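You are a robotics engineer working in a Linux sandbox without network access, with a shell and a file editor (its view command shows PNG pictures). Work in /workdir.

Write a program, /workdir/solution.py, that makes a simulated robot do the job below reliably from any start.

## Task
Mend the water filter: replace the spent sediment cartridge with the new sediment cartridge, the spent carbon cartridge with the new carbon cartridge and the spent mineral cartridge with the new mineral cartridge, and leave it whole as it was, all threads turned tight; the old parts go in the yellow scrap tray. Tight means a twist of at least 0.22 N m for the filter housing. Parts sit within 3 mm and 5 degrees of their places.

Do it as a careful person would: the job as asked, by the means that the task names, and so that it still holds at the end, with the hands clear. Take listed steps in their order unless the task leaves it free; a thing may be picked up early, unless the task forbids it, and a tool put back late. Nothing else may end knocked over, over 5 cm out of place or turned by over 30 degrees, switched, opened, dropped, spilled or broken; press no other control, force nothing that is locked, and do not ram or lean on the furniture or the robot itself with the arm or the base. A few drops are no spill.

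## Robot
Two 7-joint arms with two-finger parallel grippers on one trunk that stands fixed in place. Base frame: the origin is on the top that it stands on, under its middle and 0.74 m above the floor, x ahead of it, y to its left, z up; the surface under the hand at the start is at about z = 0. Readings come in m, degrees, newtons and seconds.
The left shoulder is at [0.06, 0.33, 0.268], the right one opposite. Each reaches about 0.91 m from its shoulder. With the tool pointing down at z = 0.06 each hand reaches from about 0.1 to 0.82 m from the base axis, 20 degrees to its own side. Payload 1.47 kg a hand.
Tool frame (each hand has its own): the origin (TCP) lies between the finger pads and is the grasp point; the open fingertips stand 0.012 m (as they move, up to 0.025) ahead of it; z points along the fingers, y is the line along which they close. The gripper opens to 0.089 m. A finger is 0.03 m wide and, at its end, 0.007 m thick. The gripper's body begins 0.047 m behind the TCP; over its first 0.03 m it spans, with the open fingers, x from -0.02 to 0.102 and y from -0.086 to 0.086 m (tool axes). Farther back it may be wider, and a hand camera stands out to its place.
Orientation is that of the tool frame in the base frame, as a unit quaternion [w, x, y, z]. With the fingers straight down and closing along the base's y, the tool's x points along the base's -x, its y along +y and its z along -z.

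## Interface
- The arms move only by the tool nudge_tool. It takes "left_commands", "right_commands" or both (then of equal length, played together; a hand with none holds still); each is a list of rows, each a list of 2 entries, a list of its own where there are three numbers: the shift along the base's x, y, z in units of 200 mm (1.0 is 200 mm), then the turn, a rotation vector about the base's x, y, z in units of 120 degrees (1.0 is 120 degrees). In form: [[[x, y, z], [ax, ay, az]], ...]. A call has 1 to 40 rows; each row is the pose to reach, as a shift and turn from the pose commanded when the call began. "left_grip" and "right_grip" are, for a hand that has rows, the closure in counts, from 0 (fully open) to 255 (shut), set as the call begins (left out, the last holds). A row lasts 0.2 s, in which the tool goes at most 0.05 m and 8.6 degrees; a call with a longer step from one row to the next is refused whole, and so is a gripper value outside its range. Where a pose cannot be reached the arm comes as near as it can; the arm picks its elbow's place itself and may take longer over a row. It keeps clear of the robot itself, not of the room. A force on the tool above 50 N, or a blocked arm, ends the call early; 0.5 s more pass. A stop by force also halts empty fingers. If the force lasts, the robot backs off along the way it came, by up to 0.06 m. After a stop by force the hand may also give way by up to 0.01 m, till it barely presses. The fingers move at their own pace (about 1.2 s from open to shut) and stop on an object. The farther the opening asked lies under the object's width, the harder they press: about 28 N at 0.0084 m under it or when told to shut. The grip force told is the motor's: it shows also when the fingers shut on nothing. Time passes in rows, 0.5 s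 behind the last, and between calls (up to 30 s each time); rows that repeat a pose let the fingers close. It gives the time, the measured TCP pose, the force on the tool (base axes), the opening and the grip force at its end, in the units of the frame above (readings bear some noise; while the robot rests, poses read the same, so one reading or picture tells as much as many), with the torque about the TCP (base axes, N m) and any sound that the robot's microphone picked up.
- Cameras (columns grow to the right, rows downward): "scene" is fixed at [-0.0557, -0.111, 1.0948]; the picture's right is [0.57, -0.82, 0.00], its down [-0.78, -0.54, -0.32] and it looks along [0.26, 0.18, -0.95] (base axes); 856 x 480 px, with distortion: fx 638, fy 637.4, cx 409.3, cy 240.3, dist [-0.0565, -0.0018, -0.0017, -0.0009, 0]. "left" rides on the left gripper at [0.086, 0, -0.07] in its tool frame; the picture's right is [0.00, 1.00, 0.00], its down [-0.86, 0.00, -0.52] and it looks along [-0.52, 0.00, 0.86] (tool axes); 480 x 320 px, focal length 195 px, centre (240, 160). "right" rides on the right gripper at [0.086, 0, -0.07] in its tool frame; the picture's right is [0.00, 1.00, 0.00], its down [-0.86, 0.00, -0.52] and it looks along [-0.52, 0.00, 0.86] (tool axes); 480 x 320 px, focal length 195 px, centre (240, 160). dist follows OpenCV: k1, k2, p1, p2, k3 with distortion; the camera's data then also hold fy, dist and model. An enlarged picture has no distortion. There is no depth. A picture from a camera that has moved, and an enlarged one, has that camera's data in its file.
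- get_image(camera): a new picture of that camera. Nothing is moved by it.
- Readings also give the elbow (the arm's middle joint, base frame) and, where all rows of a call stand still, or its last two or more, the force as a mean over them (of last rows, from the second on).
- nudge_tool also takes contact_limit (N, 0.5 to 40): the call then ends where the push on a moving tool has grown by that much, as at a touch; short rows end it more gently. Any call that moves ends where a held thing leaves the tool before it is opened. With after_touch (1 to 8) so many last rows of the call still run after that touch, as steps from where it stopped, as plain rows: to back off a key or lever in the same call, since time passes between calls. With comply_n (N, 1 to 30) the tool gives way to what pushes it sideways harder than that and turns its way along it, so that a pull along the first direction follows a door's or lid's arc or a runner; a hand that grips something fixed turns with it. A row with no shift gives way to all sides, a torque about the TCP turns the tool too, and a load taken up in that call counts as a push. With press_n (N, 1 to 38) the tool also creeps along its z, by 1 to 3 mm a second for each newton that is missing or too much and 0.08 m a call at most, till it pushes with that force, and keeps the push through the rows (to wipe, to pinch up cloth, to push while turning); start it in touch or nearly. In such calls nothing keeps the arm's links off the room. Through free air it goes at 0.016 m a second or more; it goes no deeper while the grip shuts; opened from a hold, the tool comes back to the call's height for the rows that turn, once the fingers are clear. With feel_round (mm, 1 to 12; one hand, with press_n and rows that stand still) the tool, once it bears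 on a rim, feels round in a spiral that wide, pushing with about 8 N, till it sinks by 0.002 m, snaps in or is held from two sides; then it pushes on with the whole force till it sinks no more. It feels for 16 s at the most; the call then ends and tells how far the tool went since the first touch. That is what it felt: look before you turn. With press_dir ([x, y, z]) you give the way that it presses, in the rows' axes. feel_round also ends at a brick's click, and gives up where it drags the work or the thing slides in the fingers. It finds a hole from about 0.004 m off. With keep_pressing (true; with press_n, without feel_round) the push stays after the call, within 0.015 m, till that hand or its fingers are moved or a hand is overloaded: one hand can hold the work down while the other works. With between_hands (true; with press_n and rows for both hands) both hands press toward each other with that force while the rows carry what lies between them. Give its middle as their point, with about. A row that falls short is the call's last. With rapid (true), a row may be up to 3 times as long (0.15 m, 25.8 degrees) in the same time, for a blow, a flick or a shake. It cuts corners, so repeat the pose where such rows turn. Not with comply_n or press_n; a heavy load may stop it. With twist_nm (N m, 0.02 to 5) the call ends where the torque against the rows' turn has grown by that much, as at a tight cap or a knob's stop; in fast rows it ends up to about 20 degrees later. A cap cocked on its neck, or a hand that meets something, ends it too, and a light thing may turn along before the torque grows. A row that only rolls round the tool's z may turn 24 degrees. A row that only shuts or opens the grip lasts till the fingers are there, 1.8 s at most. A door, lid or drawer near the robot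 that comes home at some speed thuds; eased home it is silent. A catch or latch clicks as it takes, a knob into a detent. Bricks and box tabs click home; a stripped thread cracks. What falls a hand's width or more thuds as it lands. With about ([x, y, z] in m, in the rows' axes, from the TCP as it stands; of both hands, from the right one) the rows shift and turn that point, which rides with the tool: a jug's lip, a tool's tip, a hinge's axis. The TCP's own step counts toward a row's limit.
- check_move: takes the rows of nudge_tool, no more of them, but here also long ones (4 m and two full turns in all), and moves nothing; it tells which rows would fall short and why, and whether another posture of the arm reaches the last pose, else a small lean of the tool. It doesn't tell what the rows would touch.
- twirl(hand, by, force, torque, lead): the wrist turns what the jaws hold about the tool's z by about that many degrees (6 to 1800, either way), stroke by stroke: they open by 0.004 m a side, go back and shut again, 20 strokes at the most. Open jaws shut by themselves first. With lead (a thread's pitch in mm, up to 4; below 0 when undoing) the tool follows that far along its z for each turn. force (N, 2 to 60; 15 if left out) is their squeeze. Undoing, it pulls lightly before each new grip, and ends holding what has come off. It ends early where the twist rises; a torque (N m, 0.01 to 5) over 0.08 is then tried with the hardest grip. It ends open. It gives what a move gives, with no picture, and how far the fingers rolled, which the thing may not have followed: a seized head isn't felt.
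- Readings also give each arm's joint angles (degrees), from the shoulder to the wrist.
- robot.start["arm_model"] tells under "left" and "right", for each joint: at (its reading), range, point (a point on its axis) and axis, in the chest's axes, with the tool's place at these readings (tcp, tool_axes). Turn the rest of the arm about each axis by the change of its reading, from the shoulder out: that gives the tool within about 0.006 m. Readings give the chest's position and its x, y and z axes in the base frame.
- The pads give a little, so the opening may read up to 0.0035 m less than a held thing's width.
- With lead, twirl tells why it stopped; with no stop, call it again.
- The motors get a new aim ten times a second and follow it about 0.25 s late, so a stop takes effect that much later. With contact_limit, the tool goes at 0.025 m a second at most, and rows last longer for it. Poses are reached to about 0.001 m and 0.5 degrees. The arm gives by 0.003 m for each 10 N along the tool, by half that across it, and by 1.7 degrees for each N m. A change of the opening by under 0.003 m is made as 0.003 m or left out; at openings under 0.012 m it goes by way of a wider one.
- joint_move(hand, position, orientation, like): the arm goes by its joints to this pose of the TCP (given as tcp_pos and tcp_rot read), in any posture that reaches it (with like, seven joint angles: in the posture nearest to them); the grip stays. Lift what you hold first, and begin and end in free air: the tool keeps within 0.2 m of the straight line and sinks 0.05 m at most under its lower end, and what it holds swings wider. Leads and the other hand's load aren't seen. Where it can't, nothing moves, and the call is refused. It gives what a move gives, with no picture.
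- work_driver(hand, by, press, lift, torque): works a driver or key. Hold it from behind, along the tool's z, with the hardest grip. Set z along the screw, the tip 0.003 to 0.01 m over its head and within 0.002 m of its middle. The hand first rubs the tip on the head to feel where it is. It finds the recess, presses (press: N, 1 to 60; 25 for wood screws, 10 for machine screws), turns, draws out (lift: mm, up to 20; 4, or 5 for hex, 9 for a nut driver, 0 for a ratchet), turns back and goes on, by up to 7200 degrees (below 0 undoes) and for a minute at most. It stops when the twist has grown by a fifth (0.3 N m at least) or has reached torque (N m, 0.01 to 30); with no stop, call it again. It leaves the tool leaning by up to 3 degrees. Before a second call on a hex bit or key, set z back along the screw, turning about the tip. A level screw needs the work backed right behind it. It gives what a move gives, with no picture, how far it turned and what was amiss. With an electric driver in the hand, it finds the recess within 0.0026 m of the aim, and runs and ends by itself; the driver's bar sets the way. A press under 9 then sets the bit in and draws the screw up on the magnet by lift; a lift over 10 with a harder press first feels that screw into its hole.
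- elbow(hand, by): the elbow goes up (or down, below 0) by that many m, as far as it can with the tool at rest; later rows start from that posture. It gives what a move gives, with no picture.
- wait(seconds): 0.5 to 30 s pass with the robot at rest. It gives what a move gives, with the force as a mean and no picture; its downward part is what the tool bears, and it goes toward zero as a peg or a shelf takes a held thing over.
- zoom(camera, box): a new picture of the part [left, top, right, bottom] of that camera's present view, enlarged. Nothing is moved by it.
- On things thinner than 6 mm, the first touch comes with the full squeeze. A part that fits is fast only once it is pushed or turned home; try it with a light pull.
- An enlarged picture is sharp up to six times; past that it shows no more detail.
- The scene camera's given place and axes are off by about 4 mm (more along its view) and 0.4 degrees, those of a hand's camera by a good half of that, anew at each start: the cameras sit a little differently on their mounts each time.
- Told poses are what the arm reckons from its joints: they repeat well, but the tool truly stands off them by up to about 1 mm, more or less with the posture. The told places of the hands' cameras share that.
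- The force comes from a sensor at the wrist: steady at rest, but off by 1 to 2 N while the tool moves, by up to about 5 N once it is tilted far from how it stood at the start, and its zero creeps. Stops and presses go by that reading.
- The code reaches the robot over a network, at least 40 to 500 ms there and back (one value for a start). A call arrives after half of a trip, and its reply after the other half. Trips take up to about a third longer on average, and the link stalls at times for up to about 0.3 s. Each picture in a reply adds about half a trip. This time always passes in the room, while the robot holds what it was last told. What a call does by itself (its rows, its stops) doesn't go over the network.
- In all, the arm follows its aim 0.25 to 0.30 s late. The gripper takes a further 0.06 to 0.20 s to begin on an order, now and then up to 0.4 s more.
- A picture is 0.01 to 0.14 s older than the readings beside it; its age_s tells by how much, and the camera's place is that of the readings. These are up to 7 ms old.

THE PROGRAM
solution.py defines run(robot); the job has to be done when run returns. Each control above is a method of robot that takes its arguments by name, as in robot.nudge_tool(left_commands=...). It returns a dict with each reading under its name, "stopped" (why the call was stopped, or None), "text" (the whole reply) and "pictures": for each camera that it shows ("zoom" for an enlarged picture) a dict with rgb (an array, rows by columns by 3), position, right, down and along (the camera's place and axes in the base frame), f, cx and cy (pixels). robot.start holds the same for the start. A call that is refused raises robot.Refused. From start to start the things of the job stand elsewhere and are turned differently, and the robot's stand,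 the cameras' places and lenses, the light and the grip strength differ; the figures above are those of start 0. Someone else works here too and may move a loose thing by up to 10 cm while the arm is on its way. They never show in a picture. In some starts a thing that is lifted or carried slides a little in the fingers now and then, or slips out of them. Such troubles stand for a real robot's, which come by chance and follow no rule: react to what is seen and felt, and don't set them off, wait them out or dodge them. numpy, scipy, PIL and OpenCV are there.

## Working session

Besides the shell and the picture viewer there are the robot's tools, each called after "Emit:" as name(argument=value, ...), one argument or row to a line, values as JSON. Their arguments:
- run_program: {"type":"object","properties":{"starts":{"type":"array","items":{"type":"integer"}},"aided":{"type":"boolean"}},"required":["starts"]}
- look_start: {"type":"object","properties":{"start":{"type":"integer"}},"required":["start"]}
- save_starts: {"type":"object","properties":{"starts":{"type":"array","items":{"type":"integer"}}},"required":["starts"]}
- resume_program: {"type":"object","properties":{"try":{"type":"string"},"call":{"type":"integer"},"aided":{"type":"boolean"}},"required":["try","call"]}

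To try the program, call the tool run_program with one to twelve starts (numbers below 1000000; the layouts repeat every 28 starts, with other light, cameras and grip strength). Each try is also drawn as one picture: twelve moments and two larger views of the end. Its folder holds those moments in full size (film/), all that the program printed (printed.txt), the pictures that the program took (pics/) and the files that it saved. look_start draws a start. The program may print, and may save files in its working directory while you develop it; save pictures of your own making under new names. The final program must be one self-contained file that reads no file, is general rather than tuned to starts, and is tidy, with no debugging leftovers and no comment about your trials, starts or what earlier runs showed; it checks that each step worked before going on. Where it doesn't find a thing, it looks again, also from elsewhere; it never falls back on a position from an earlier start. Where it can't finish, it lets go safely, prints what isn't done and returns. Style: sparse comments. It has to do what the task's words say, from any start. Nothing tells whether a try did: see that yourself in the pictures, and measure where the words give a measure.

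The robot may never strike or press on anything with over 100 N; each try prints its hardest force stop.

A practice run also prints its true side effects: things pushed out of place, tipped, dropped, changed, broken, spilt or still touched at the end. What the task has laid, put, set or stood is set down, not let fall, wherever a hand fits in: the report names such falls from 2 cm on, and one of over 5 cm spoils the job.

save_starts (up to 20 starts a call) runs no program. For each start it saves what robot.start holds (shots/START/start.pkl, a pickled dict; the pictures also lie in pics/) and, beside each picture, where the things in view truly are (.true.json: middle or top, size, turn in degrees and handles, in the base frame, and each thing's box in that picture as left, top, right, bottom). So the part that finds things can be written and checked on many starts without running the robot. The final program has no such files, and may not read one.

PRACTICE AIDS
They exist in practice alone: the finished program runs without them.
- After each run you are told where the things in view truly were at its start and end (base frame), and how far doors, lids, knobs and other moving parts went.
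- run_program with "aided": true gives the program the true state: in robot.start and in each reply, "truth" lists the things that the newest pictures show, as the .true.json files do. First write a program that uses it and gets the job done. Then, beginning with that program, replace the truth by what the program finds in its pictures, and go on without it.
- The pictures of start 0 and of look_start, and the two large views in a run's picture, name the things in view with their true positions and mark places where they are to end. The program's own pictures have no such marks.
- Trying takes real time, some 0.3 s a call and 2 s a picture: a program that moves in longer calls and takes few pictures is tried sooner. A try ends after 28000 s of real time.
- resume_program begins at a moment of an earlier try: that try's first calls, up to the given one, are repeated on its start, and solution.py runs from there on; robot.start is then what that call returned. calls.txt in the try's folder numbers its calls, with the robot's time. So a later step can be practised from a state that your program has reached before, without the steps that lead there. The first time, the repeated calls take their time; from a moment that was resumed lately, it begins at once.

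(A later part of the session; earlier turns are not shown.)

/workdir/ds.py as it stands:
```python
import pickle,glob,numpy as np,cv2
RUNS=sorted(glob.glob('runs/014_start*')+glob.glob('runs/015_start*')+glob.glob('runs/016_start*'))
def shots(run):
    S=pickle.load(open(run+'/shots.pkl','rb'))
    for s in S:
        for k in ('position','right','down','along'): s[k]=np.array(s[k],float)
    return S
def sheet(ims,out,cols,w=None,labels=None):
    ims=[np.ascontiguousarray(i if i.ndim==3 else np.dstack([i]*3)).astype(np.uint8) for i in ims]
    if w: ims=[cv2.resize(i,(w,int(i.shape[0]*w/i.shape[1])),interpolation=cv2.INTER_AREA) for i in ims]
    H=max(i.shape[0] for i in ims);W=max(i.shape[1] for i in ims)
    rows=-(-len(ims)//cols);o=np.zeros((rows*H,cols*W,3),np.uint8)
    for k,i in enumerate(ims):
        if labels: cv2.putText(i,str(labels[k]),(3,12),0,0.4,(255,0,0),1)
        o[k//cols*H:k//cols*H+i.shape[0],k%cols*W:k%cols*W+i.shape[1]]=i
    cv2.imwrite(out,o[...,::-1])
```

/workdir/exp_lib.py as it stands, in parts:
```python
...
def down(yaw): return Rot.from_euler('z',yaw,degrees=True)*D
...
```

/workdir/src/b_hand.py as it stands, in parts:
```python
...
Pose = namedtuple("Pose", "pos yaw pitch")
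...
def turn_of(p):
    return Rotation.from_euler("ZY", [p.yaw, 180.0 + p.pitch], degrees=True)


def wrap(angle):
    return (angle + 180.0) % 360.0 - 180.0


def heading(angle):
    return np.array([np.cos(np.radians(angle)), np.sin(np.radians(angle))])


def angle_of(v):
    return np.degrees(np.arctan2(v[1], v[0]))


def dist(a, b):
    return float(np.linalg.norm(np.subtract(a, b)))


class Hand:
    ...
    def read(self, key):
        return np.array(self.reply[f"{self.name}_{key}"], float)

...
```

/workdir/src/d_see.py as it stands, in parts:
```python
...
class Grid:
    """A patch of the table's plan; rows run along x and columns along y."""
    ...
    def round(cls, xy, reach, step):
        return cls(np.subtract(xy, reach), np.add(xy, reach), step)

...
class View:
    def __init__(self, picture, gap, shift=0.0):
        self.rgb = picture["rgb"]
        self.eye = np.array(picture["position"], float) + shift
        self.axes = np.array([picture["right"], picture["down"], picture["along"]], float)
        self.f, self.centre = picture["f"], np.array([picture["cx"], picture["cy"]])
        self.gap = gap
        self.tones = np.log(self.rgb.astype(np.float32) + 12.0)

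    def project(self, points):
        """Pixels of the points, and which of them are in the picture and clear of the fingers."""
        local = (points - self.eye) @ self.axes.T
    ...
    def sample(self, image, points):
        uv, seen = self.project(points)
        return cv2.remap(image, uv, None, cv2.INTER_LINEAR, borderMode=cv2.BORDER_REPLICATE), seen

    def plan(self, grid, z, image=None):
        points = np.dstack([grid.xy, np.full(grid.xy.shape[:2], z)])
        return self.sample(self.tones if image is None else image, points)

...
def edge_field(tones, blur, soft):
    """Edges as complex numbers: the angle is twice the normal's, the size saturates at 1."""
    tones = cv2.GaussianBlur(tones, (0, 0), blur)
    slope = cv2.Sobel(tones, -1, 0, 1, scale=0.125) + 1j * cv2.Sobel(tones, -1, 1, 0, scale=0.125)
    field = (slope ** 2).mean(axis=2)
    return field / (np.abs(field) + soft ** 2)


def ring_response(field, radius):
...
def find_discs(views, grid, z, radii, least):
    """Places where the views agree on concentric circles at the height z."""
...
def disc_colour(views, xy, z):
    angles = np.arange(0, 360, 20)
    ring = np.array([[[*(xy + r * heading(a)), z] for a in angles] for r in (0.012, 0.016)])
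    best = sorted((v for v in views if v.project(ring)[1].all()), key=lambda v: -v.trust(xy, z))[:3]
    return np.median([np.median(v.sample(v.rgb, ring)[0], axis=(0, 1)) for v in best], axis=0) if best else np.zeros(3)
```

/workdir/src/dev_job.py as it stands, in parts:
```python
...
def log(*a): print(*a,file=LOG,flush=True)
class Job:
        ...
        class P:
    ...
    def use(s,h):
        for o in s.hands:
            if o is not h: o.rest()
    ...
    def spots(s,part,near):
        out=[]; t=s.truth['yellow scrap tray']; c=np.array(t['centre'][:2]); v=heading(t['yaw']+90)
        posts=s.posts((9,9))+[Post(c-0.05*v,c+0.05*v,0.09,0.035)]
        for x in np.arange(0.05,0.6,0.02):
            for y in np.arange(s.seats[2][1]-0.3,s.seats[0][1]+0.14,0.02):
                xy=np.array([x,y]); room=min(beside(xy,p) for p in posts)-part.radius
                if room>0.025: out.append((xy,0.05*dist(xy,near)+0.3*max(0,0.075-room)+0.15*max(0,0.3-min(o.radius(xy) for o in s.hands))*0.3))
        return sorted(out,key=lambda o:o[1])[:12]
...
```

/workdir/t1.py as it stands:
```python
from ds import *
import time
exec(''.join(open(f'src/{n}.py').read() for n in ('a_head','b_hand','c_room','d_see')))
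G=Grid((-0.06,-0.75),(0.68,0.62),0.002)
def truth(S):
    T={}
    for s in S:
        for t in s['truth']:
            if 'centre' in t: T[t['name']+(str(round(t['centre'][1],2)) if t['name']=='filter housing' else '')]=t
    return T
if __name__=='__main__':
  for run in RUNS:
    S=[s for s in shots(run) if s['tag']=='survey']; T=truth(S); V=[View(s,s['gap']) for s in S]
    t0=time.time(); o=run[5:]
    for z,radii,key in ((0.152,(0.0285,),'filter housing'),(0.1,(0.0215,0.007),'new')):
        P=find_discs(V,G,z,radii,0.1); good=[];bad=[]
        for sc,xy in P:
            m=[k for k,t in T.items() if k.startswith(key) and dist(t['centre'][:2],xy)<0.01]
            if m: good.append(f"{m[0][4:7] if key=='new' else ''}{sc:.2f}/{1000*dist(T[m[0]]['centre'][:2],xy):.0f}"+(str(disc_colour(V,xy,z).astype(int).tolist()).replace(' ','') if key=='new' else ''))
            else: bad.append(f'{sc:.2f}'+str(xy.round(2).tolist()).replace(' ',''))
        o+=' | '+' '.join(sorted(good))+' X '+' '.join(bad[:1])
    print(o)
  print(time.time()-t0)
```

```bash
cd /workdir; cat >> src/d_see.py <<'E'


def outline(eye, centres, axes, radius, length):
    """Points on the outlines of cylinders as the eye sees them, and the outline's way there."""
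    centres, axes = centres[:, None], axes[:, None]
    along = np.sum((eye - centres) * axes, axis=-1, keepdims=True)
    out = eye - centres - along * axes
    far = np.linalg.norm(out, axis=-1, keepdims=True) + 1e-9
    out, across = out / far, np.cross(axes, out / far)
    graze = np.arccos(np.minimum(radius / far, 1.0))
    steps = np.linspace(-0.9, 0.9, 9)[:, None]
    points, ways = [], []
    for sign in (-1.0, 1.0):
        points.append(centres + radius * (np.cos(graze) * out + sign * np.sin(graze) * across) + steps * length / 2 * axes)
        ways.append(np.broadcast_to(axes, points[-1].shape))
        angle = np.where(sign * along > length / 2, np.pi + steps * (np.pi - graze), steps * graze)
        points.append(centres + radius * (np.cos(angle) * out + np.sin(angle) * across) + sign * length / 2 * axes)
        ways.append(np.cos(angle) * across - np.sin(angle) * out)
    return np.concatenate(points, axis=1), np.concatenate(ways, axis=1)


def outline_score(views, centres, axes, radius, length):
    """How well the edges in the views follow each cylinder's outline, 1 at best."""
    total = weight = 0.0
    for view in views:
        points, ways = outline(view.eye, centres, axes, radius, length)
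        field, seen = view.sample(view.edges, points)
        step = view.project(points + 0.002 * ways)[0] - view.project(points)[0]
        normal = np.exp(2j * np.arctan2(step[..., 0], -step[..., 1]).astype(np.float32))
        match = field[..., 0] * -normal.real + field[..., 1] * normal.imag
        trust = seen * view.trust(centres[:, :2], centres[:, 2])[:, None]
        total, weight = total + (trust * match).mean(axis=1), weight + trust.mean(axis=1)
    return total / (weight + 0.15)
E
python3 - <<'E'
import re
s=open('/workdir/src/d_see.py').read()
s=s.replace("""        self.tones = np.log(self.rgb.astype(np.float32) + 12.0)
""","""        self.tones = np.log(self.rgb.astype(np.float32) + 12.0)
        field = edge_field(self.tones, 1.0, 0.025)
        self.edges = np.dstack([field.real, field.imag]).astype(np.float32)
""")
open('/workdir/src/d_see.py','w').write(s)
E
cat > t2.py <<'E'
from t1 import *
rows=[]
for run in RUNS:
    S=[s for s in shots(run) if s['tag']=='survey']; T=truth(S); V=[View(s,s['gap']) for s in S]
    for z,radii,key,L in ((0.152,(0.0285,),'filter housing',0.11),(0.1,(0.0215,0.007),'new',0.1)):
        for sc,xy in find_discs(V,G,z,radii,0.25):
            m=[k for k,t in T.items() if k.startswith(key) and dist(t['centre'][:2],xy)<0.01]
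            o=outline_score(V,np.array([[*xy,z-L/2]]),np.array([[0,0,1.]]),radii[0],L)[0]
            ring=np.array([[[*(xy + r * heading(a)), z] for a in range(0,360,20)] for r in (0.012, 0.016)])
            best=sorted((v for v in V if v.project(ring)[1].all()), key=lambda v: -v.trust(xy, z))[:4]
            if not best: continue
            tn=np.array([v.sample(v.tones,ring)[0].reshape(-1,3) for v in best])
            sp=np.median(np.std(tn,axis=1).mean(axis=1))
            rows.append((key,bool(m),sc,o,sp,run[5:],xy.round(2),disc_colour(V,xy,z),m))
import matplotlib; matplotlib.use('Agg'); import matplotlib.pyplot as P
f,a=P.subplots(2,2,figsize=(11,8))
for i,key in enumerate(('filter housing','new')):
    for good in (False,True):
        r=np.array([x[2:5] for x in rows if x[0]==key and x[1]==good])
        a[i,0].plot(r[:,0],r[:,1],'.'); a[i,1].semilogy(r[:,0],r[:,2],'.')
P.savefig('pics/a.png')
E
python3 t2.py 2>&1 | tail -3
```

```text
    import matplotlib; matplotlib.use('Agg'); import matplotlib.pyplot as P
    ^^^^^^^^^^^^^^^^^
ModuleNotFoundError: No module named 'matplotlib'
```

View /workdir/pics/a.png

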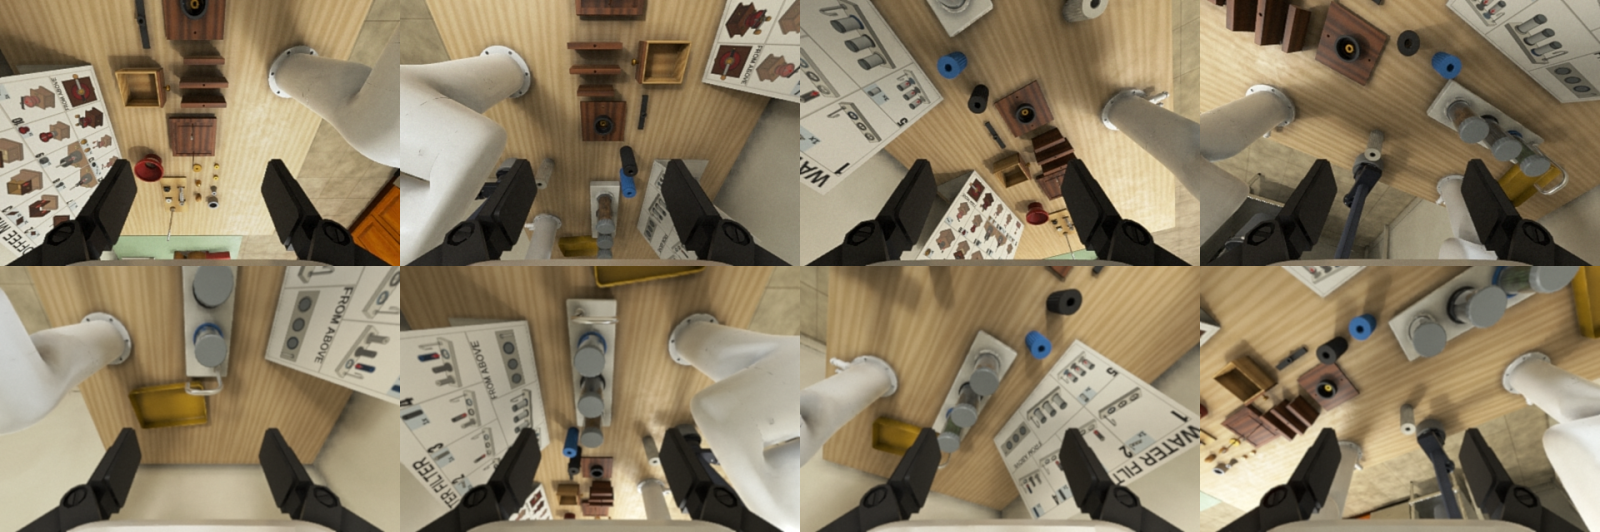

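```bash
cd /workdir; sed -i '/^import matplotlib/,$d' t2.py; cat >> t2.py <<'E'
for key in ('filter housing','new'):
    for good in (True,False):
        R=[x for x in rows if x[0]==key and x[1]==good]; r=np.array([x[2:5] for x in R])
        print(key,good,len(r),'\n',np.percentile(r,[0,5,50,95,100],axis=0).round(2).T)
        R.sort(key=lambda x:(x[2]+x[3]-2*x[4])*(1 if good else -1))
        for x in R[:4]: print('   ',np.round(x[2:5],2),*x[5:])
E
python3 t2.py
```

```text
filter housing True 78 
 [[0.41 0.48 0.57 0.66 0.72]
 [0.22 0.38 0.5  0.61 0.68]
 [0.01 0.01 0.02 0.03 0.08]]
    [0.5  0.22 0.01] 015_start24 [ 0.32 -0.22] [101. 101.  90.] ['filter housing-0.22']
    [0.41 0.43 0.02] 015_start16 [ 0.32 -0.22] [103.  104.5  98. ] ['filter housing-0.22']
    [0.63 0.35 0.08] 015_start22 [0.27 0.03] [107.  106.  102.5] ['filter housing0.03']
    [0.56 0.38 0.05] 015_start22 [0.27 0.13] [113. 112. 110.] ['filter housing0.13']
filter housing False 258 
 [[ 0.25  0.25  0.28  0.38  0.46]
 [-0.17 -0.07  0.05  0.31  0.48]
 [ 0.01  0.06  0.24  0.41  0.58]]
    [0.25 0.34 0.04] 015_start16 [0.53 0.04] [147.75 119.5   80.  ] []
    [0.27 0.24 0.01] 015_start16 [ 0.58 -0.02] [206.5 202.  184. ] []
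    [0.36 0.13 0.02] 016_start9 [ 0.29 -0.44] [204. 149.  32.] []
    [0.28 0.16 0.01] 016_start3 [0.56 0.01] [201.5  196.5  176.75] []
new True 78 
 [[0.45 0.51 0.69 0.8  0.84]
 [0.38 0.42 0.75 0.88 0.89]
 [0.01 0.01 0.04 0.11 0.14]]
    [0.59 0.39 0.11] 015_start7 [ 0.21 -0.19] [167.5 160.  143. ] ['new sediment cartridge']
    [0.55 0.4  0.06] 015_start21 [0.15 0.11] [193.  184.  165.5] ['new sediment cartridge']
    [0.46 0.51 0.03] 015_start22 [0.08 0.2 ] [219.  212.  202.5] ['new sediment cartridge']
    [0.46 0.74 0.13] 015_start24 [ 0.45 -0.17] [41. 39. 30.] ['new carbon cartridge']
new False 188 
 [[ 0.25  0.25  0.29  0.49  0.58]
 [-0.24 -0.07  0.06  0.28  0.63]
 [ 0.05  0.1   0.25  0.46  0.61]]
    [0.45 0.24 0.13] 015_start24 [0.31 0.32] [43.5 24.5 16. ] []
    [0.26 0.13 0.05] 014_start4 [ 0.27 -0.45] [132. 105.  69.] []
    [0.26 0.24 0.12] 016_start13 [0.27 0.33] [105.5  93.5  62.5] []
    [0.28 0.29 0.16] 016_start18 [0.31 0.44] [73.25 49.75 29.  ] []
```

```bash
cd /workdir; cat > t3.py <<'E'
from t1 import *
def fine(view,xy,z,radii,reach=0.012,step=0.0005,blur=1.2,soft=0.02):
    g=Grid.round(xy,radii[0]+reach+0.004,step)
    tones,seen=view.plan(g,z); field=edge_field(tones,blur,soft)*seen
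    sc=np.mean([ring_response(field,r/step) for r in radii],axis=0)
    sc=cv2.GaussianBlur(sc,(0,0),1.0)
    sc[np.linalg.norm(g.xy-xy,axis=-1)>reach]=-1
    w=np.maximum(sc-0.85*sc.max(),0)
    return sc.max(),(g.xy*w[...,None]).sum((0,1))/w.sum()
import sys
def main(soft,rc,rh):
  res={}; scs={}
  for run in RUNS:
    S=shots(run); E={}
    for s in S:
        tag=s['tag']
        if not(tag=='calib' or tag.startswith(('hover ','left '))): continue
        name='filter housing' if tag=='calib' else tag.split(' ',1)[1]
        c=[t for t in s['truth'] if t['name']==name and 'centre' in t]
        if not c: continue
        t=min(c,key=lambda t:dist(t['centre'][:2],s['pose'][0][:2]))
        if t['tilt']>3: continue
        cap=name=='filter housing'; z=t['centre'][2]+(0.061 if cap else 0.05)
        sc,xy=fine(View(s,s['gap']),np.array(t['centre'][:2])+[0.003,-0.002],z,(rc,) if cap else (0.0212,rh),soft=soft)
        e=xy-t['centre'][:2]; u=heading(s['pose'][1]); e=np.array([e@u,e@[-u[1],u[0]]])*1000
        k='calib' if tag=='calib' else 'cap' if cap else ' '.join(name.split()[:2])
        E.setdefault(s['hand'],[]).append((k,e,sc,run,tag)); scs.setdefault(k,[]).append(sc)
    for h,L in E.items():
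        c=[e for k,e,*_ in L if k=='calib']
        if not c: continue
        for k,e,sc,run,tag in L:
            res.setdefault(k,[]).append(e-np.mean(c,0)*(k!='calib'))
            if k!='calib' and np.linalg.norm(res[k][-1])>2.5: print('   big',run,tag,res[k][-1].round(1),round(sc,2))
  for k,v in sorted(res.items()): print(k,len(v),np.mean(v,0).round(2),np.std(v,0).round(2),np.abs(v).max(0).round(1),'score',np.percentile(scs[k],[0,10,50]).round(2))
if __name__=='__main__':
  for a in ((0.02,0.0285,0.007),(0.01,0.0285,0.007)): print(a); main(*a)
E
python3 t3.py
```

```text
(0.02, 0.0285, 0.007)
   big runs/014_start4 hover new mineral cartridge [2.5 0.1] 0.9
   big runs/014_start4 hover filter housing [ 2.7 -0.6] 0.61
   big runs/015_start21 hover new carbon cartridge [2.4 0.9] 0.89
   big runs/015_start24 hover new carbon cartridge [-2.6  0.5] 0.82
   big runs/016_start10 left filter housing [-2.7 -0.1] 0.51
   big runs/016_start13 hover spent carbon cartridge [-1.7 -1.9] 0.79
   big runs/016_start13 hover new sediment cartridge [ 2.5 -0.8] 0.9
calib 104 [-1.34 -0.37] [2.36 1.66] [6.  4.2] score [0.49 0.53 0.6 ]
cap 144 [0.08 0.21] [0.95 0.85] [2.7 2.5] score [0.49 0.54 0.62]
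new carbon 35 [0.3  0.32] [1.21 0.54] [2.6 1.3] score [0.8  0.83 0.87]
new mineral 32 [0.26 0.07] [1.42 0.72] [2.5 1.5] score [0.82 0.87 0.89]
new sediment 44 [0.93 0.32] [0.97 0.74] [2.5 1.6] score [0.76 0.79 0.86]
spent carbon 24 [-0.02 -0.46] [1.21 0.67] [2.1 1.9] score [0.76 0.78 0.84]
spent mineral 20 [-0.2  -0.55] [1.23 0.68] [2.  1.9] score [0.79 0.82 0.85]
spent sediment 27 [ 0.18 -0.24] [1.12 0.82] [2.2 1.8] score [0.77 0.82 0.84]
(0.01, 0.0285, 0.007)
   big runs/014_start4 left filter housing [ 2.3 -1. ] 0.76
   big runs/014_start4 hover new mineral cartridge [2.5 0.1] 0.94
   big runs/014_start4 hover filter housing [ 2.8 -0.5] 0.74
   big runs/015_start21 hover new sediment cartridge [2.4 0.9] 0.95
   big runs/015_start21 hover new carbon cartridge [2.5 0.9] 0.92
   big runs/015_start24 hover new carbon cartridge [-2.5  0.4] 0.88
   big runs/016_start10 left filter housing [-2.6 -0.2] 0.64
   big runs/016_start13 hover spent carbon cartridge [-1.7 -2.1] 0.85
   big runs/016_start13 hover new sediment cartridge [ 2.6 -0.7] 0.95
calib 104 [-1.41 -0.35] [2.33 1.66] [6.1 4.2] score [0.59 0.66 0.71]
cap 144 [0.18 0.21] [0.91 0.82] [2.8 2.4] score [0.58 0.67 0.74]
new carbon 35 [0.33 0.32] [1.23 0.52] [2.5 1.3] score [0.83 0.86 0.9 ]
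new mineral 32 [0.35 0.07] [1.39 0.71] [2.5 1.4] score [0.84 0.91 0.94]
new sediment 44 [0.92 0.34] [0.97 0.73] [2.6 1.6] score [0.81 0.84 0.91]
spent carbon 24 [ 0.1  -0.48] [1.16 0.72] [1.9 2.1] score [0.82 0.85 0.89]
spent mineral 20 [-0.07 -0.57] [1.18 0.7 ] [1.9 1.9] score [0.82 0.88 0.9 ]
spent sediment 27 [ 0.3  -0.25] [1.05 0.84] [2.2 1.8] score [0.83 0.87 0.89]
```

```bash
cd /workdir; cat > t4.py <<'E'
from t1 import *
out=[]
for run in RUNS:
    S=[s for s in shots(run) if s['tag']=='survey']; T=truth(S); V=[View(s,s['gap']) for s in S]
    seats=sorted([np.array(t['centre'][:2]) for k,t in T.items() if k.startswith('filter housing')],key=lambda c:-c[1])
    o=run[5:]
    for c in seats:
        cs=[]
        for v in sorted(V,key=lambda v:-v.trust(c,0.04))[:6]:
            b=angle_of(v.eye[:2]-c); P=np.array([[[*(c+0.033*heading(b+a)),0.04] for a in range(-60,61,15)]])
            rgb,seen=v.sample(v.rgb,P)
            if dist(v.eye[:2],c)>0.06: cs+=list(rgb[seen])
        o+=' '+str(np.median(cs,0).astype(int).tolist()).replace(' ','')
    for h in ('left','right'):
        G2=Grid((0.05,-0.5),(0.5,0.3),0.01); cs=[]
        for v,s in zip(V,S):
            if s['hand']==h: t,seen=v.plan(G2,0.0); cs+=list(t[seen])
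        cs=np.array(cs); ch=np.c_[cs[:,0]-cs[:,1],cs[:,1]-cs[:,2]]
        o+=f' {h[0]} '+str(np.median(ch,0).round(2).tolist())
    t=T['yellow scrap tray']; c=np.array(t['centre'][:2]); v=max(V,key=lambda v:v.trust(c,0)*v.project(np.array([*c,0]))[1])
    tn=v.plan(Grid.round(c,0.04,0.005),0.0)[0].reshape(-1,3); o+=' tray '+str(np.median(np.c_[tn[:,0]-tn[:,1],tn[:,1]-tn[:,2]],0).round(2).tolist())
    print(re.sub(r'(\.\d\d)\d+',r'\1',o) if (re:=__import__('re')) else o)
E
python3 t4.py
```

```text
014_start2 [113,109,102] [52,49,45] [53,65,78] l [0.20, 0.34] r [0.18, 0.30] tray [0.27, 1.15]
014_start4 [113,108,93] [28,27,20] [36,49,59] l [0.18, 0.34] r [0.18, 0.36] tray [0.28, 1.12]
015_start0 [111,111,100] [20,20,17] [35,55,76] l [0.15, 0.28] r [0.14, 0.28] tray [0.23, 1.08]
015_start15 [94,87,78] [30,27,23] [29,40,49] l [0.20, 0.33] r [0.18, 0.33] tray [0.27, 1.15]
015_start16 [118,112,98] [34,33,28] [75,81,80] l [0.18, 0.34] r [0.17, 0.31] tray [0.25, 1.05]
015_start20 [120,112,95] [26,22,16] [45,51,52] l [0.20, 0.37] r [0.21, 0.43] tray [0.31, 1.24]
015_start21 [121,115,99] [24,21,18] [37,44,56] l [0.15, 0.30] r [0.28, 0.40] tray [0.37, 1.19]
015_start22 [97,94,87] [23,22,19] [25,35,46] l [0.18, 0.30] r [0.18, 0.30] tray [0.25, 0.98]
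015_start23 [122,113,95] [40,35,30] [40,58,66] l [0.25, 0.37] r [0.18, 0.34] tray [0.28, 1.08]
015_start24 [99,94,78] [65,61,50] [57,63,68] l [0.15, 0.37] r [0.17, 0.34] tray [0.25, 1.10]
015_start27 [111,105,94] [58,55,50] [42,54,67] l [0.20, 0.30] r [0.18, 0.30] tray [0.28, 1.16]
015_start5 [141,135,113] [32,29,21] [56,70,76] l [0.18, 0.36] r [0.21, 0.40] tray [0.31, 1.17]
015_start6 [148,140,122] [33,30,23] [50,67,82] l [0.15, 0.31] r [0.20, 0.36] tray [0.30, 1.11]
015_start7 [124,117,104] [71,68,61] [62,71,81] l [0.20, 0.33] r [0.18, 0.28] tray [0.27, 1.07]
016_start1 [108,105,93] [20,18,14] [27,38,48] l [0.18, 0.33] r [0.20, 0.34] tray [0.28, 1.13]
016_start10 [135,126,104] [29,28,20] [41,58,68] l [0.20, 0.40] r [0.17, 0.37] tray [0.25, 1.13]
016_start11 [96,94,82] [51,52,45] [52,60,70] l [0.12, 0.28] r [0.12, 0.28] tray [0.23, 1.16]
016_start12 [152,137,113] [27,22,13] [40,53,63] l [0.23, 0.43] r [0.21, 0.37] tray [0.28, 1.11]
016_start13 [107,109,98] [33,31,25] [34,48,59] l [0.15, 0.33] r [0.18, 0.31] tray [0.25, 0.97]
016_start14 [132,124,111] [34,31,25] [37,49,64] l [0.20, 0.34] r [0.18, 0.34] tray [0.28, 1.07]
016_start15 [97,87,78] [29,26,22] [25,36,46] l [0.20, 0.33] r [0.18, 0.34] tray [0.25, 1.14]
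016_start17 [117,112,96] [25,23,18] [29,43,54] l [0.17, 0.33] r [0.14, 0.31] tray [0.23, 1.04]
016_start18 [145,141,115] [31,29,22] [46,67,76] l [0.17, 0.38] r [0.14, 0.37] tray [0.23, 1.19]
016_start3 [123,122,112] [61,59,52] [68,76,84] l [0.17, 0.31] r [0.15, 0.31] tray [0.27, 1.07]
016_start8 [130,122,105] [27,26,21] [39,56,69] l [0.18, 0.33] r [0.18, 0.36] tray [0.28, 1.07]
016_start9 [130,119,100] [55,51,46] [56,71,87] l [0.21, 0.34] r [0.20, 0.34] tray [0.31, 1.15]
```

```bash
cd /workdir; cat > t5.py <<'E'
from t1 import *
def hues(t): return np.stack([t[...,0]-t[...,1],t[...,1]-t[...,2]],-1)
def bare_mask(v,ref):
    t=cv2.GaussianBlur(v.tones,(0,0),1.2)
    d=hues(t)-ref
    sl=np.hypot(cv2.Sobel(t[...,1],-1,0,1,scale=0.125),cv2.Sobel(t[...,1],-1,1,0,scale=0.125))
    return ((np.abs(d[...,0])<0.09)&(np.abs(d[...,1])<0.13)&(t[...,1]>np.log(50))&(sl<0.05)).astype(np.float32)
ims=[]
G1=Grid((-0.06,-0.75),(0.72,0.62),0.005)
for run in ['runs/016_start3','runs/016_start12','runs/015_start16','runs/016_start11','runs/015_start21','runs/016_start1']:
    S=[s for s in shots(run) if s['tag']=='survey']; T=truth(S); V=[View(s,s['gap']) for s in S]
    ref={}
    for h in ('left','right'):
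        G2=Grid((0.05,-0.5),(0.5,0.3),0.01); cs=[]
        for v,s in zip(V,S):
            if s['hand']==h: t,seen=v.plan(G2,0.0); cs+=list(t[seen])
        ref[h]=np.median(hues(np.array(cs)),0)
    for v,s in zip(V,S): v.bare=bare_mask(v,ref[s['hand']])
    tot=w=0; col=0
    for v in V:
        b,seen=v.plan(G1,0.0,v.bare); tr=seen*v.trust(G1.xy,0); tot+=tr*b; w+=tr; col+=v.plan(G1,0.0,v.rgb)[0]*tr[...,None]**3; 
    ww=sum((v.plan(G1,0.0,v.bare)[1]*v.trust(G1.xy,0))**3 for v in V)
    H=np.zeros(G1.xy.shape[:2])
    solid=np.ones(H.shape,bool)
    for z in np.arange(0.0,0.28,0.02):
        free=0
        for v in V:
            b,seen=v.plan(G1,z,cv2.erode(v.bare,np.ones((3,3)))); free=np.maximum(free,b*seen)
        solid&=free<0.5; H[solid]=z+0.02
    ims+=[col/(ww[...,None]+1e-9),255*tot/(w+0.05),H*900]
sheet([i[::-1,::-1] for i in ims],'pics/a.png',3,500)
E
python3 t5.py
```

```text
(no output)
```

View /workdir/pics/a.png

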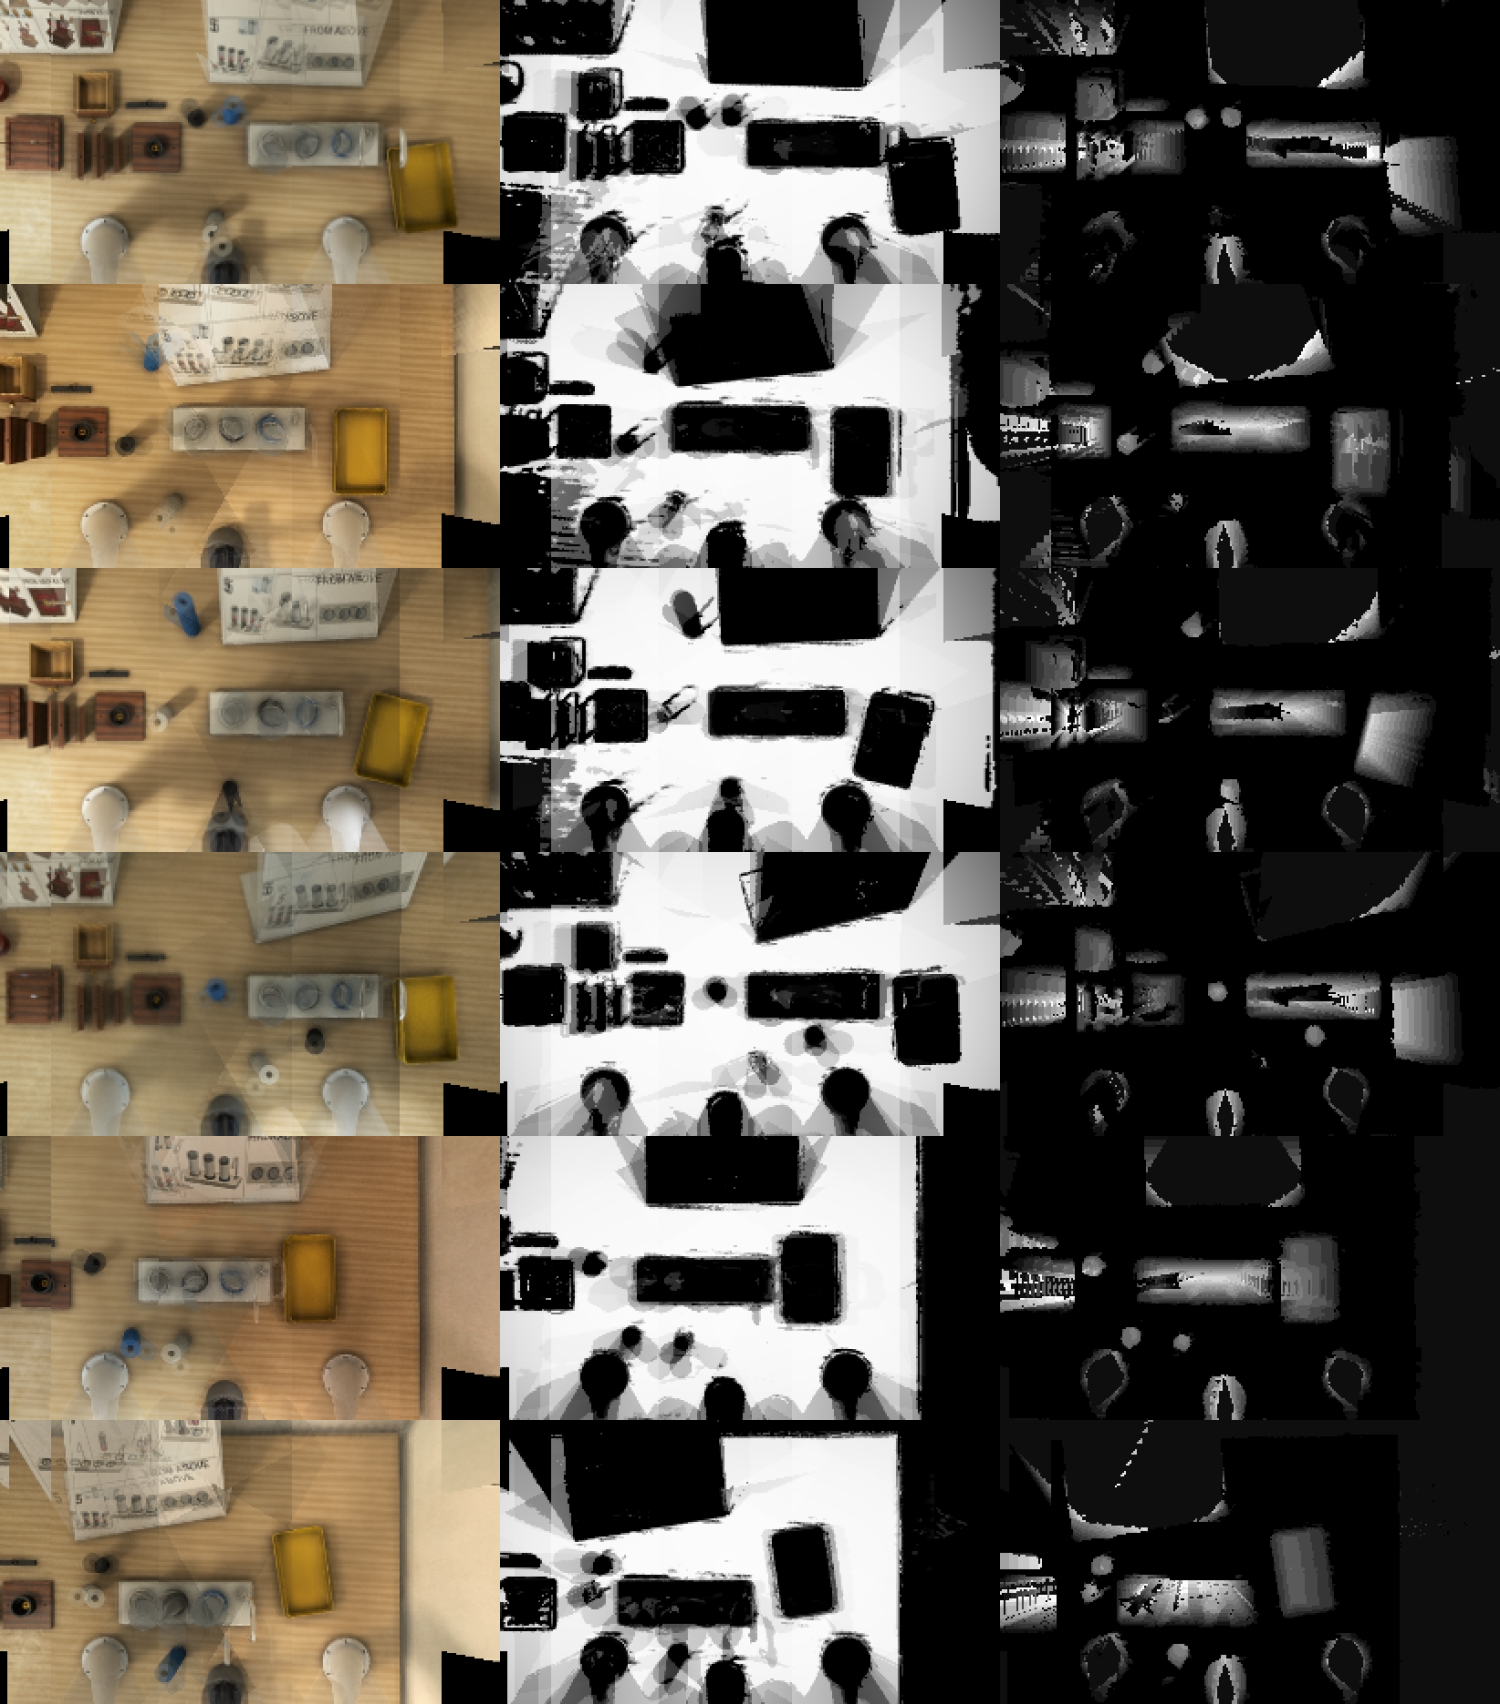

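```bash
cd /workdir; cat > src/d_see.py <<'E'

# ---------------------------------------------------------------- seeing

UP = np.array([0.0, 0.0, 1.0])


class Grid:
    """A patch of the table's plan; rows run along x and columns along y."""

    def __init__(self, low, high, step):
        self.low, self.step = np.array(low, float), step
        self.xy = np.stack(np.meshgrid(*(np.arange(a, b, step) for a, b in zip(low, high)), indexing="ij"), axis=-1)

    @classmethod
    def round(cls, xy, reach, step):
        return cls(np.subtract(xy, reach), np.add(xy, reach), step)

    def at(self, z):
        return np.dstack([self.xy, np.full(self.xy.shape[:2], z)])

    def value(self, image, xy):
        return ndimage.map_coordinates(image, ((np.atleast_2d(xy) - self.low) / self.step).T, order=1, mode="nearest")

    def peaks(self, score, least):
        top = (score == ndimage.maximum_filter(score, int(0.03 / self.step))) & (score > least)
        return sorted(zip(score[top], self.xy[top]), key=lambda peak: -peak[0])


def hue(tones):
    return -np.diff(tones, axis=-1)


def slopes(tones):
    return cv2.Sobel(tones, -1, 0, 1, scale=0.125) + 1j * cv2.Sobel(tones, -1, 1, 0, scale=0.125)


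def edge_field(tones, blur, soft):
    """Edges as complex numbers: the angle is twice the normal's, the size saturates at 1."""
    field = (slopes(cv2.GaussianBlur(tones, (0, 0), blur)) ** 2).mean(axis=2)
    return field / (np.abs(field) + soft ** 2)


class Lens:
    """What is learnt about a hand's camera: its offset along the tool's axes and the table's hue in it."""

    def __init__(self):
        self.offset, self.table = np.zeros(3), None


class View:
    def __init__(self, picture, gap, lens, turn):
        self.rgb, self.gap, self.lens = picture["rgb"], gap, lens
        self.eye = np.array(picture["position"], float) + turn.apply(lens.offset)
        self.axes = np.array([picture["right"], picture["down"], picture["along"]], float)
        self.f, self.centre = picture["f"], np.array([picture["cx"], picture["cy"]])
        self.tones = np.log(self.rgb.astype(np.float32) + 12.0)

    @cached_property
    def edges(self):
        field = edge_field(self.tones, 1.0, 0.025) if self.f < 250 else edge_field(self.tones, 1.6, 0.012)
        return np.dstack([field.real, field.imag]).astype(np.float32)

    @cached_property
    def cover(self):
        """Per pixel: whether it shows the bare table, and whether it shows the yellow tray."""
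        tones = cv2.GaussianBlur(self.tones, (0, 0), 1.2)
        red, yellow = np.moveaxis(hue(tones) - self.lens.table, -1, 0)
        even = (tones[..., 1] > np.log(50.0)) & (np.abs(slopes(tones[..., 1])) < 0.05)
        bare = (np.abs(red) < 0.09) & (np.abs(yellow) < 0.13) & even
        return np.dstack([bare, (yellow > 0.35) & (red < 0.22)]).astype(np.float32)

    def project(self, points):
        """Pixels of the points, and which of them are in the picture and clear of the fingers."""
        local = (points - self.eye) @ self.axes.T
        ray = local[..., :2] / np.maximum(local[..., 2:], 1e-3)
        uv = self.centre + self.f * ray - 0.5
        inside = np.all((uv > 1) & (uv < np.array(self.rgb.shape[1::-1]) - 2), axis=-1)
        free = (ray[..., 1] < 0.13) | ((np.abs(ray[..., 0]) < self.gap / 0.23) & (ray[..., 1] < 0.7))
        return uv.astype(np.float32), inside & free

    def sample(self, image, points):
        uv, seen = self.project(points)
        return cv2.remap(image, uv, None, cv2.INTER_LINEAR, borderMode=cv2.BORDER_REPLICATE), seen

    def trust(self, points):
        """How much this view counts at the points: most where it looks straight down."""
        sight = points - self.eye
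        return (sight[..., 2] ** 2 / np.sum(sight ** 2, axis=-1)) ** 2


def table_hue(views):
    points = Grid((0.05, -0.45), (0.5, 0.35), 0.01).at(0.0)
    return np.median(np.concatenate([hue(t[seen]) for t, seen in (v.sample(v.tones, points) for v in views)]), axis=0)


def cover_votes(views, points):
    total = weight = 0.0
    for view in views:
        cover, seen = view.sample(view.cover, points)
        trust = (seen * view.trust(points))[..., None]
        total, weight = total + trust * cover, weight + trust
    return np.moveaxis(total / (weight + 0.03), -1, 0)


def find_tray(views, grid):
    """Score, middle and the bearing of the long side."""
    bare, yellow = cover_votes(views, grid.at(TRAY_RIM / 2))
    span = np.arange(-int(0.14 / grid.step), int(0.14 / grid.step) + 1) * grid.step
    offsets = span[:, None] + 1j * span
    angles, scores = np.arange(0.0, 180.0, 2.0), []
    for angle in angles:
        local = offsets * np.exp(-1j * np.radians(angle))
        inside = np.minimum(TRAY_HALF[0] - np.abs(local.real), TRAY_HALF[1] - np.abs(local.imag))
        kernel = np.clip(inside / grid.step + 0.5, 0.0, 1.0)
        scores.append(cv2.filter2D(yellow - bare, -1, kernel / kernel.sum(), borderType=cv2.BORDER_CONSTANT))
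    best = np.max(scores)
    near = np.maximum(np.array(scores) - best + 0.02, 0.0)
    middle = np.tensordot(near.sum(axis=0), grid.xy, 2) / near.sum()
    return best, middle, np.angle(near.sum(axis=(1, 2)) @ np.exp(2j * np.radians(angles)), deg=True) / 2


def ring_response(field, radius):
    span = np.arange(-int(radius + 3), int(radius + 3) + 1)
    place = span[:, None] + 1j * span
    kernel = np.exp(-0.5 * ((np.abs(place) - radius) / 0.6) ** 2)
    kernel = kernel / kernel.sum() * np.exp(2j * np.angle(place))
    return sum(cv2.filter2D(part(field).astype(np.float32), -1, part(kernel).astype(np.float32))
               for part in (np.real, np.imag))


def outline(eye, centres, axes, radius, length):
    """Points on the outlines of cylinders as the eye sees them, and the outline's way there."""
    centres, axes = centres[:, None], axes[:, None]
    along = np.sum((eye - centres) * axes, axis=-1, keepdims=True)
    out = eye - centres - along * axes
    far = np.linalg.norm(out, axis=-1, keepdims=True) + 1e-9
    out, across = out / far, np.cross(axes, out / far)
    graze = np.arccos(np.minimum(radius / far, 1.0))
    steps = np.linspace(-0.9, 0.9, 9)[:, None]
    points, ways = [], []
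    for sign in (-1.0, 1.0):
        side = np.cos(graze) * out + sign * np.sin(graze) * across
        points.append(centres + radius * side + steps * length / 2 * axes)
        ways.append(np.broadcast_to(axes, points[-1].shape))
        angle = np.where(sign * along > length / 2, np.pi + steps * (np.pi - graze), steps * graze)
        points.append(centres + radius * (np.cos(angle) * out + np.sin(angle) * across) + sign * length / 2 * axes)
        ways.append(np.cos(angle) * across - np.sin(angle) * out)
    return np.concatenate(points, axis=1), np.concatenate(ways, axis=1)


def edge_match(view, points, ways):
    """How well the picture's edges run along the ways at the points, and which points it shows."""
    field, seen = view.sample(view.edges, points)
    step = view.project(points + 0.002 * ways)[0] - view.project(points)[0]
    twice = 2 * np.arctan2(step[..., 0], -step[..., 1])
    return field[..., 1] * np.sin(twice) - field[..., 0] * np.cos(twice), seen


def outline_score(views, centres, axes, radius, length):
    total = weight = 0.0
    for view in views:
        match, seen = edge_match(view, *outline(view.eye, centres, axes, radius, length))
        trust = seen * view.trust(centres)[:, None]
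        total, weight = total + (trust * match).mean(axis=1), weight + trust.mean(axis=1)
    return total / (weight + 0.15)


def top_face(views, xy, z):
    """The colour of a round top, and how uneven it is."""
    ring = np.array([[[*(xy + r * heading(a)), z] for a in range(0, 360, 20)] for r in (0.012, 0.016)])
    best = sorted((v for v in views if v.project(ring)[1].all()), key=lambda v: -v.trust(ring).mean())[:4]
    if not best:
        return np.ones(3), 1.0
    tones = np.array([v.sample(v.tones, ring)[0].reshape(-1, 3) for v in best])
    return np.exp(np.median(tones, axis=(0, 1))), np.median(tones.std(axis=1).mean(axis=1))


def find_upright(views, grid, shape, foot):
    """Scores, places and top colours of what stands at this level in this shape, best first."""
    top = foot + shape.height
    points, total, weight = grid.at(top), 0.0, 0.0
    for view in views:
        tones, seen = view.sample(view.tones, points)
        field = edge_field(tones, 0.6, 0.02)
        trust = view.trust(points) * ndimage.minimum_filter(seen, int(1.6 * shape.radius / grid.step), mode="nearest")
        total += trust * np.mean([ring_response(field, r / grid.step) for r in shape.rings], axis=0)
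        weight += trust
    found = []
    for rings, xy in grid.peaks(total / (weight + 0.15), 0.25)[:30]:
        middle = np.array([[*xy, top - shape.height / 2]])
        colour, uneven = top_face(views, xy, top)
        found.append((rings + outline_score(views, middle, UP[None], shape.radius, shape.height)[0] - 2 * uneven, xy, colour))
    return sorted(found, key=lambda f: -f[0])


def fit_top(view, xy, z, shape, reach=0.012):
    """Score and exact place of a round top in an enlarged picture."""
    grid = Grid.round(xy, shape.radius + reach + 0.004, 0.0005)
    tones, seen = view.sample(view.tones, grid.at(z))
    field = edge_field(tones, 1.2, 0.015) * seen
    score = cv2.GaussianBlur(np.mean([ring_response(field, r / grid.step) for r in shape.rings], axis=0), (0, 0), 1.0)
    score[np.linalg.norm(grid.xy - xy, axis=-1) > reach] = 0.0
    near = np.maximum(score - 0.85 * score.max(), 1e-12)
    return score.max(), np.tensordot(near, grid.xy, 2) / near.sum()


def stage_of(colour):
    red, green, blue = colour
    if blue > 1.25 * red:
        return "mineral"
    if blue < 0.62 * red:
        return None
    return "carbon" if green < 88 else "sediment"
E
cat > src/a_head.py <<'E'
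"""Replace the three cartridges of the water filter and scrap the spent ones."""
from collections import namedtuple
from functools import cached_property
from itertools import permutations, product

import cv2
import numpy as np
from scipy import ndimage, optimize
from scipy.spatial.transform import Rotation

# rings are the circles on a part's top; it is gripped depth below the top.
Shape = namedtuple("Shape", "radius height depth rings")
CARTRIDGE = Shape(0.0215, 0.100, 0.016, (0.0212, 0.007))
HOUSING = Shape(0.029, 0.122, 0.010, (0.0285,))
STAGES = ("sediment", "carbon", "mineral")
DECK = 0.030
SEAT_SPACING = 0.100
TRAY_HALF, TRAY_RIM, TRAY_FLOOR = (0.110, 0.070), 0.035, 0.004

E
cat > t1.py <<'E'
from ds import *
import time
exec(''.join(open(f'src/{n}.py').read() for n in ('a_head','b_hand','c_room','d_see')))
def truth(S):
    T={}
    for s in S:
        for t in s['truth']:
            if 'centre' in t: T[t['name']+(str(round(t['centre'][1],2)) if t['name']=='filter housing' else '')]=t
    return T
def setup(run):
    A=shots(run); lens={'left':Lens(),'right':Lens()}
    mk=lambda s:View(s,s['gap'],lens[s['hand']],turn_of(Pose(*s['pose'])))
    S=[s for s in A if s['tag']=='survey']; V=[mk(s) for s in S]
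    for l in lens.values(): l.table=table_hue([v for v in V if v.lens is l])
    return A,truth(S),V,mk
E
cat > t6.py <<'E'
from t1 import *
G=Grid((-0.06,-0.8),(0.68,0.62),0.002); G4=Grid((-0.06,-0.8),(0.68,0.62),0.005)
for run in RUNS:
    A,T,V,mk=setup(run); t0=time.time()
    sc,c,a=find_tray(V,G4); t=T['yellow scrap tray']
    o=f"{run[5:]} tray {sc:.2f} {((c-t['centre'][:2])*1000).round()} {wrap(2*(a-t['yaw']-90))/2:.0f}"
    bare=cover_votes(V,G4.at(0))[0]; line=bare[(G4.xy[:,0,0]>0.1)].mean(0); ys=G4.xy[0,:,1]
    edge=max(ys[(line<0.15)&(ys<c[1])],default=-0.8)
    o+=f" edge {edge-T['water filter base']['centre'][1]:.3f} ({edge:.2f})"
    F=find_upright(V,G,CARTRIDGE,0)
    for sc,xy,col in F[:4]:
        m=[k[4:7] for k,t in T.items() if k.startswith('new') and dist(t['centre'][:2],xy)<0.01]
        o+=f" {sc:.2f}{(stage_of(col) or '-')[:3]}{'' if m==[(stage_of(col) or '-')[:3]] else '!'}"
    F=find_upright(V,G,HOUSING,DECK); o+=' |'
    for sc,xy,col in F[:4]:
        o+=f" {sc:.2f}{'' if any(k.startswith('filter h') and dist(t['centre'][:2],xy)<0.01 for k,t in T.items()) else '!'}"
    print(o)
print(time.time()-t0)
E
python3 t6.py
```

```text
014_start2 tray 0.85 [-3. -8.] -0 edge -0.560 (-0.80) 1.61min 1.38sed 1.23car -0.01sed! | 1.11 1.02 1.00 0.27!
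014_start4 tray 0.96 [2. 1.] 0 edge -0.605 (-0.54) 1.41min 1.31car 1.10sed 0.30-! | 1.13 1.10 1.01 0.09!
015_start0 tray 0.95 [ 3. -1.] 0 edge -0.600 (-0.64) 1.49car 1.47sed 1.44min 0.11car! | 1.20 1.16 1.04 0.26!
015_start15 tray 0.95 [ 1. -1.] 0 edge -0.600 (-0.54) 1.15min 1.06car 1.06sed 0.17-! | 0.99 0.97 0.94 0.28!
015_start16 tray 0.93 [-3. -5.] -1 edge -0.600 (-0.74) 1.32sed 1.26min 1.02car 0.12-! | 0.87 0.83 0.80 0.51!
015_start20 tray 0.97 [-1.  0.] 1 edge -0.605 (-0.54) 1.15min 1.05sed 1.04car -0.19sed! | 1.08 1.05 1.00 0.04!
015_start21 tray 0.96 [-0. -1.] 0 edge -0.590 (-0.53) 1.30min 1.13car 0.85sed -0.15sed! | 1.17 1.08 0.92 0.20!
015_start22 tray 0.95 [-1. -0.] 1 edge -0.600 (-0.49) 1.50min 1.38car 0.91sed 0.07sed! | 1.11 0.85 0.81 0.33!
015_start23 tray 0.94 [-1.  1.] -0 edge -0.680 (-0.72) 1.35min 1.10sed 1.08car 0.13car! | 1.07 1.02 0.99 0.13!
015_start24 tray 0.93 [ -2. -10.] -1 edge -0.660 (-0.80) 1.41min 1.16sed 0.94car 0.44-! | 1.02 0.94 0.71 0.04!
015_start27 tray 0.92 [-4. -9.] -1 edge -0.560 (-0.80) 1.61min 1.29car 1.21sed 0.06sed! | 1.13 1.10 1.03 0.29!
015_start5 tray 0.94 [3. 0.] 1 edge -0.600 (-0.64) 1.36car 1.34min 1.27sed 0.19-! | 1.09 1.05 1.04 0.31!
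015_start6 tray 0.94 [-1. -1.] 0 edge -0.605 (-0.64) 1.53car 1.51min 1.18sed 0.24car! | 1.17 1.15 1.04 0.39!
015_start7 tray 0.91 [ -4. -12.] 2 edge -0.560 (-0.80) 1.27min 1.00car 0.76sed -0.02sed! | 1.05 0.96 0.95 0.39!
016_start1 tray 0.97 [-2.  0.] 0 edge -0.595 (-0.48) 1.46car 1.38min 1.35sed -0.23sed! | 0.99 0.93 0.92 0.27!
016_start10 tray 0.95 [-0. -1.] -0 edge -0.605 (-0.64) 1.62min 1.39car 1.30sed 0.08sed! | 1.09 1.05 1.03 0.17!
016_start11 tray 0.86 [ -3. -10.] -3 edge -0.560 (-0.80) 1.37min 1.36car 1.18sed 0.16sed! | 0.95 0.94 0.90 0.39!
016_start12 tray 0.96 [-1. -1.] 0 edge -0.600 (-0.64) 1.52car 1.48min 1.13sed 0.20-! | 1.22 1.20 1.00 0.10!
016_start13 tray 0.92 [-3.  0.] -1 edge -0.600 (-0.49) 1.44min 1.42sed 1.33car 0.26sed! | 1.03 0.96 0.86 0.35!
016_start14 tray 0.95 [-1. -1.] -1 edge -0.600 (-0.49) 1.58min 1.47car 1.46sed 0.21-! | 1.15 1.07 1.03 0.33!
016_start15 tray 0.95 [ 1. -1.] 0 edge -0.595 (-0.53) 1.23min 1.20car 1.08sed 0.04sed! | 0.96 0.95 0.94 0.28!
016_start17 tray 0.95 [ 5. -1.] 0 edge -0.715 (-0.76) 1.57min 1.48car 1.37sed 0.19-! | 1.25 1.16 1.11 -0.08!
016_start18 tray 0.95 [ 0. -1.] 0 edge -0.610 (-0.65) 1.34min 1.30sed 1.17car 0.26-! | 1.14 1.09 1.08 0.33!
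016_start3 tray 0.90 [-5. -7.] -1 edge -0.560 (-0.80) 1.51min 1.35car 1.02sed 0.16sed! | 1.05 0.97 0.94 0.42!
016_start8 tray 0.96 [ 1. -0.] 0 edge -0.605 (-0.54) 1.51min 1.46car 1.04sed 0.05sed! | 1.15 1.10 1.09 0.12!
016_start9 tray 0.92 [-1. -6.] -2 edge -0.305 (-0.54) 1.37car 1.24sed 1.12min 0.12sed! | 1.01 0.94 0.87 0.32!
1.3744900226593018
```

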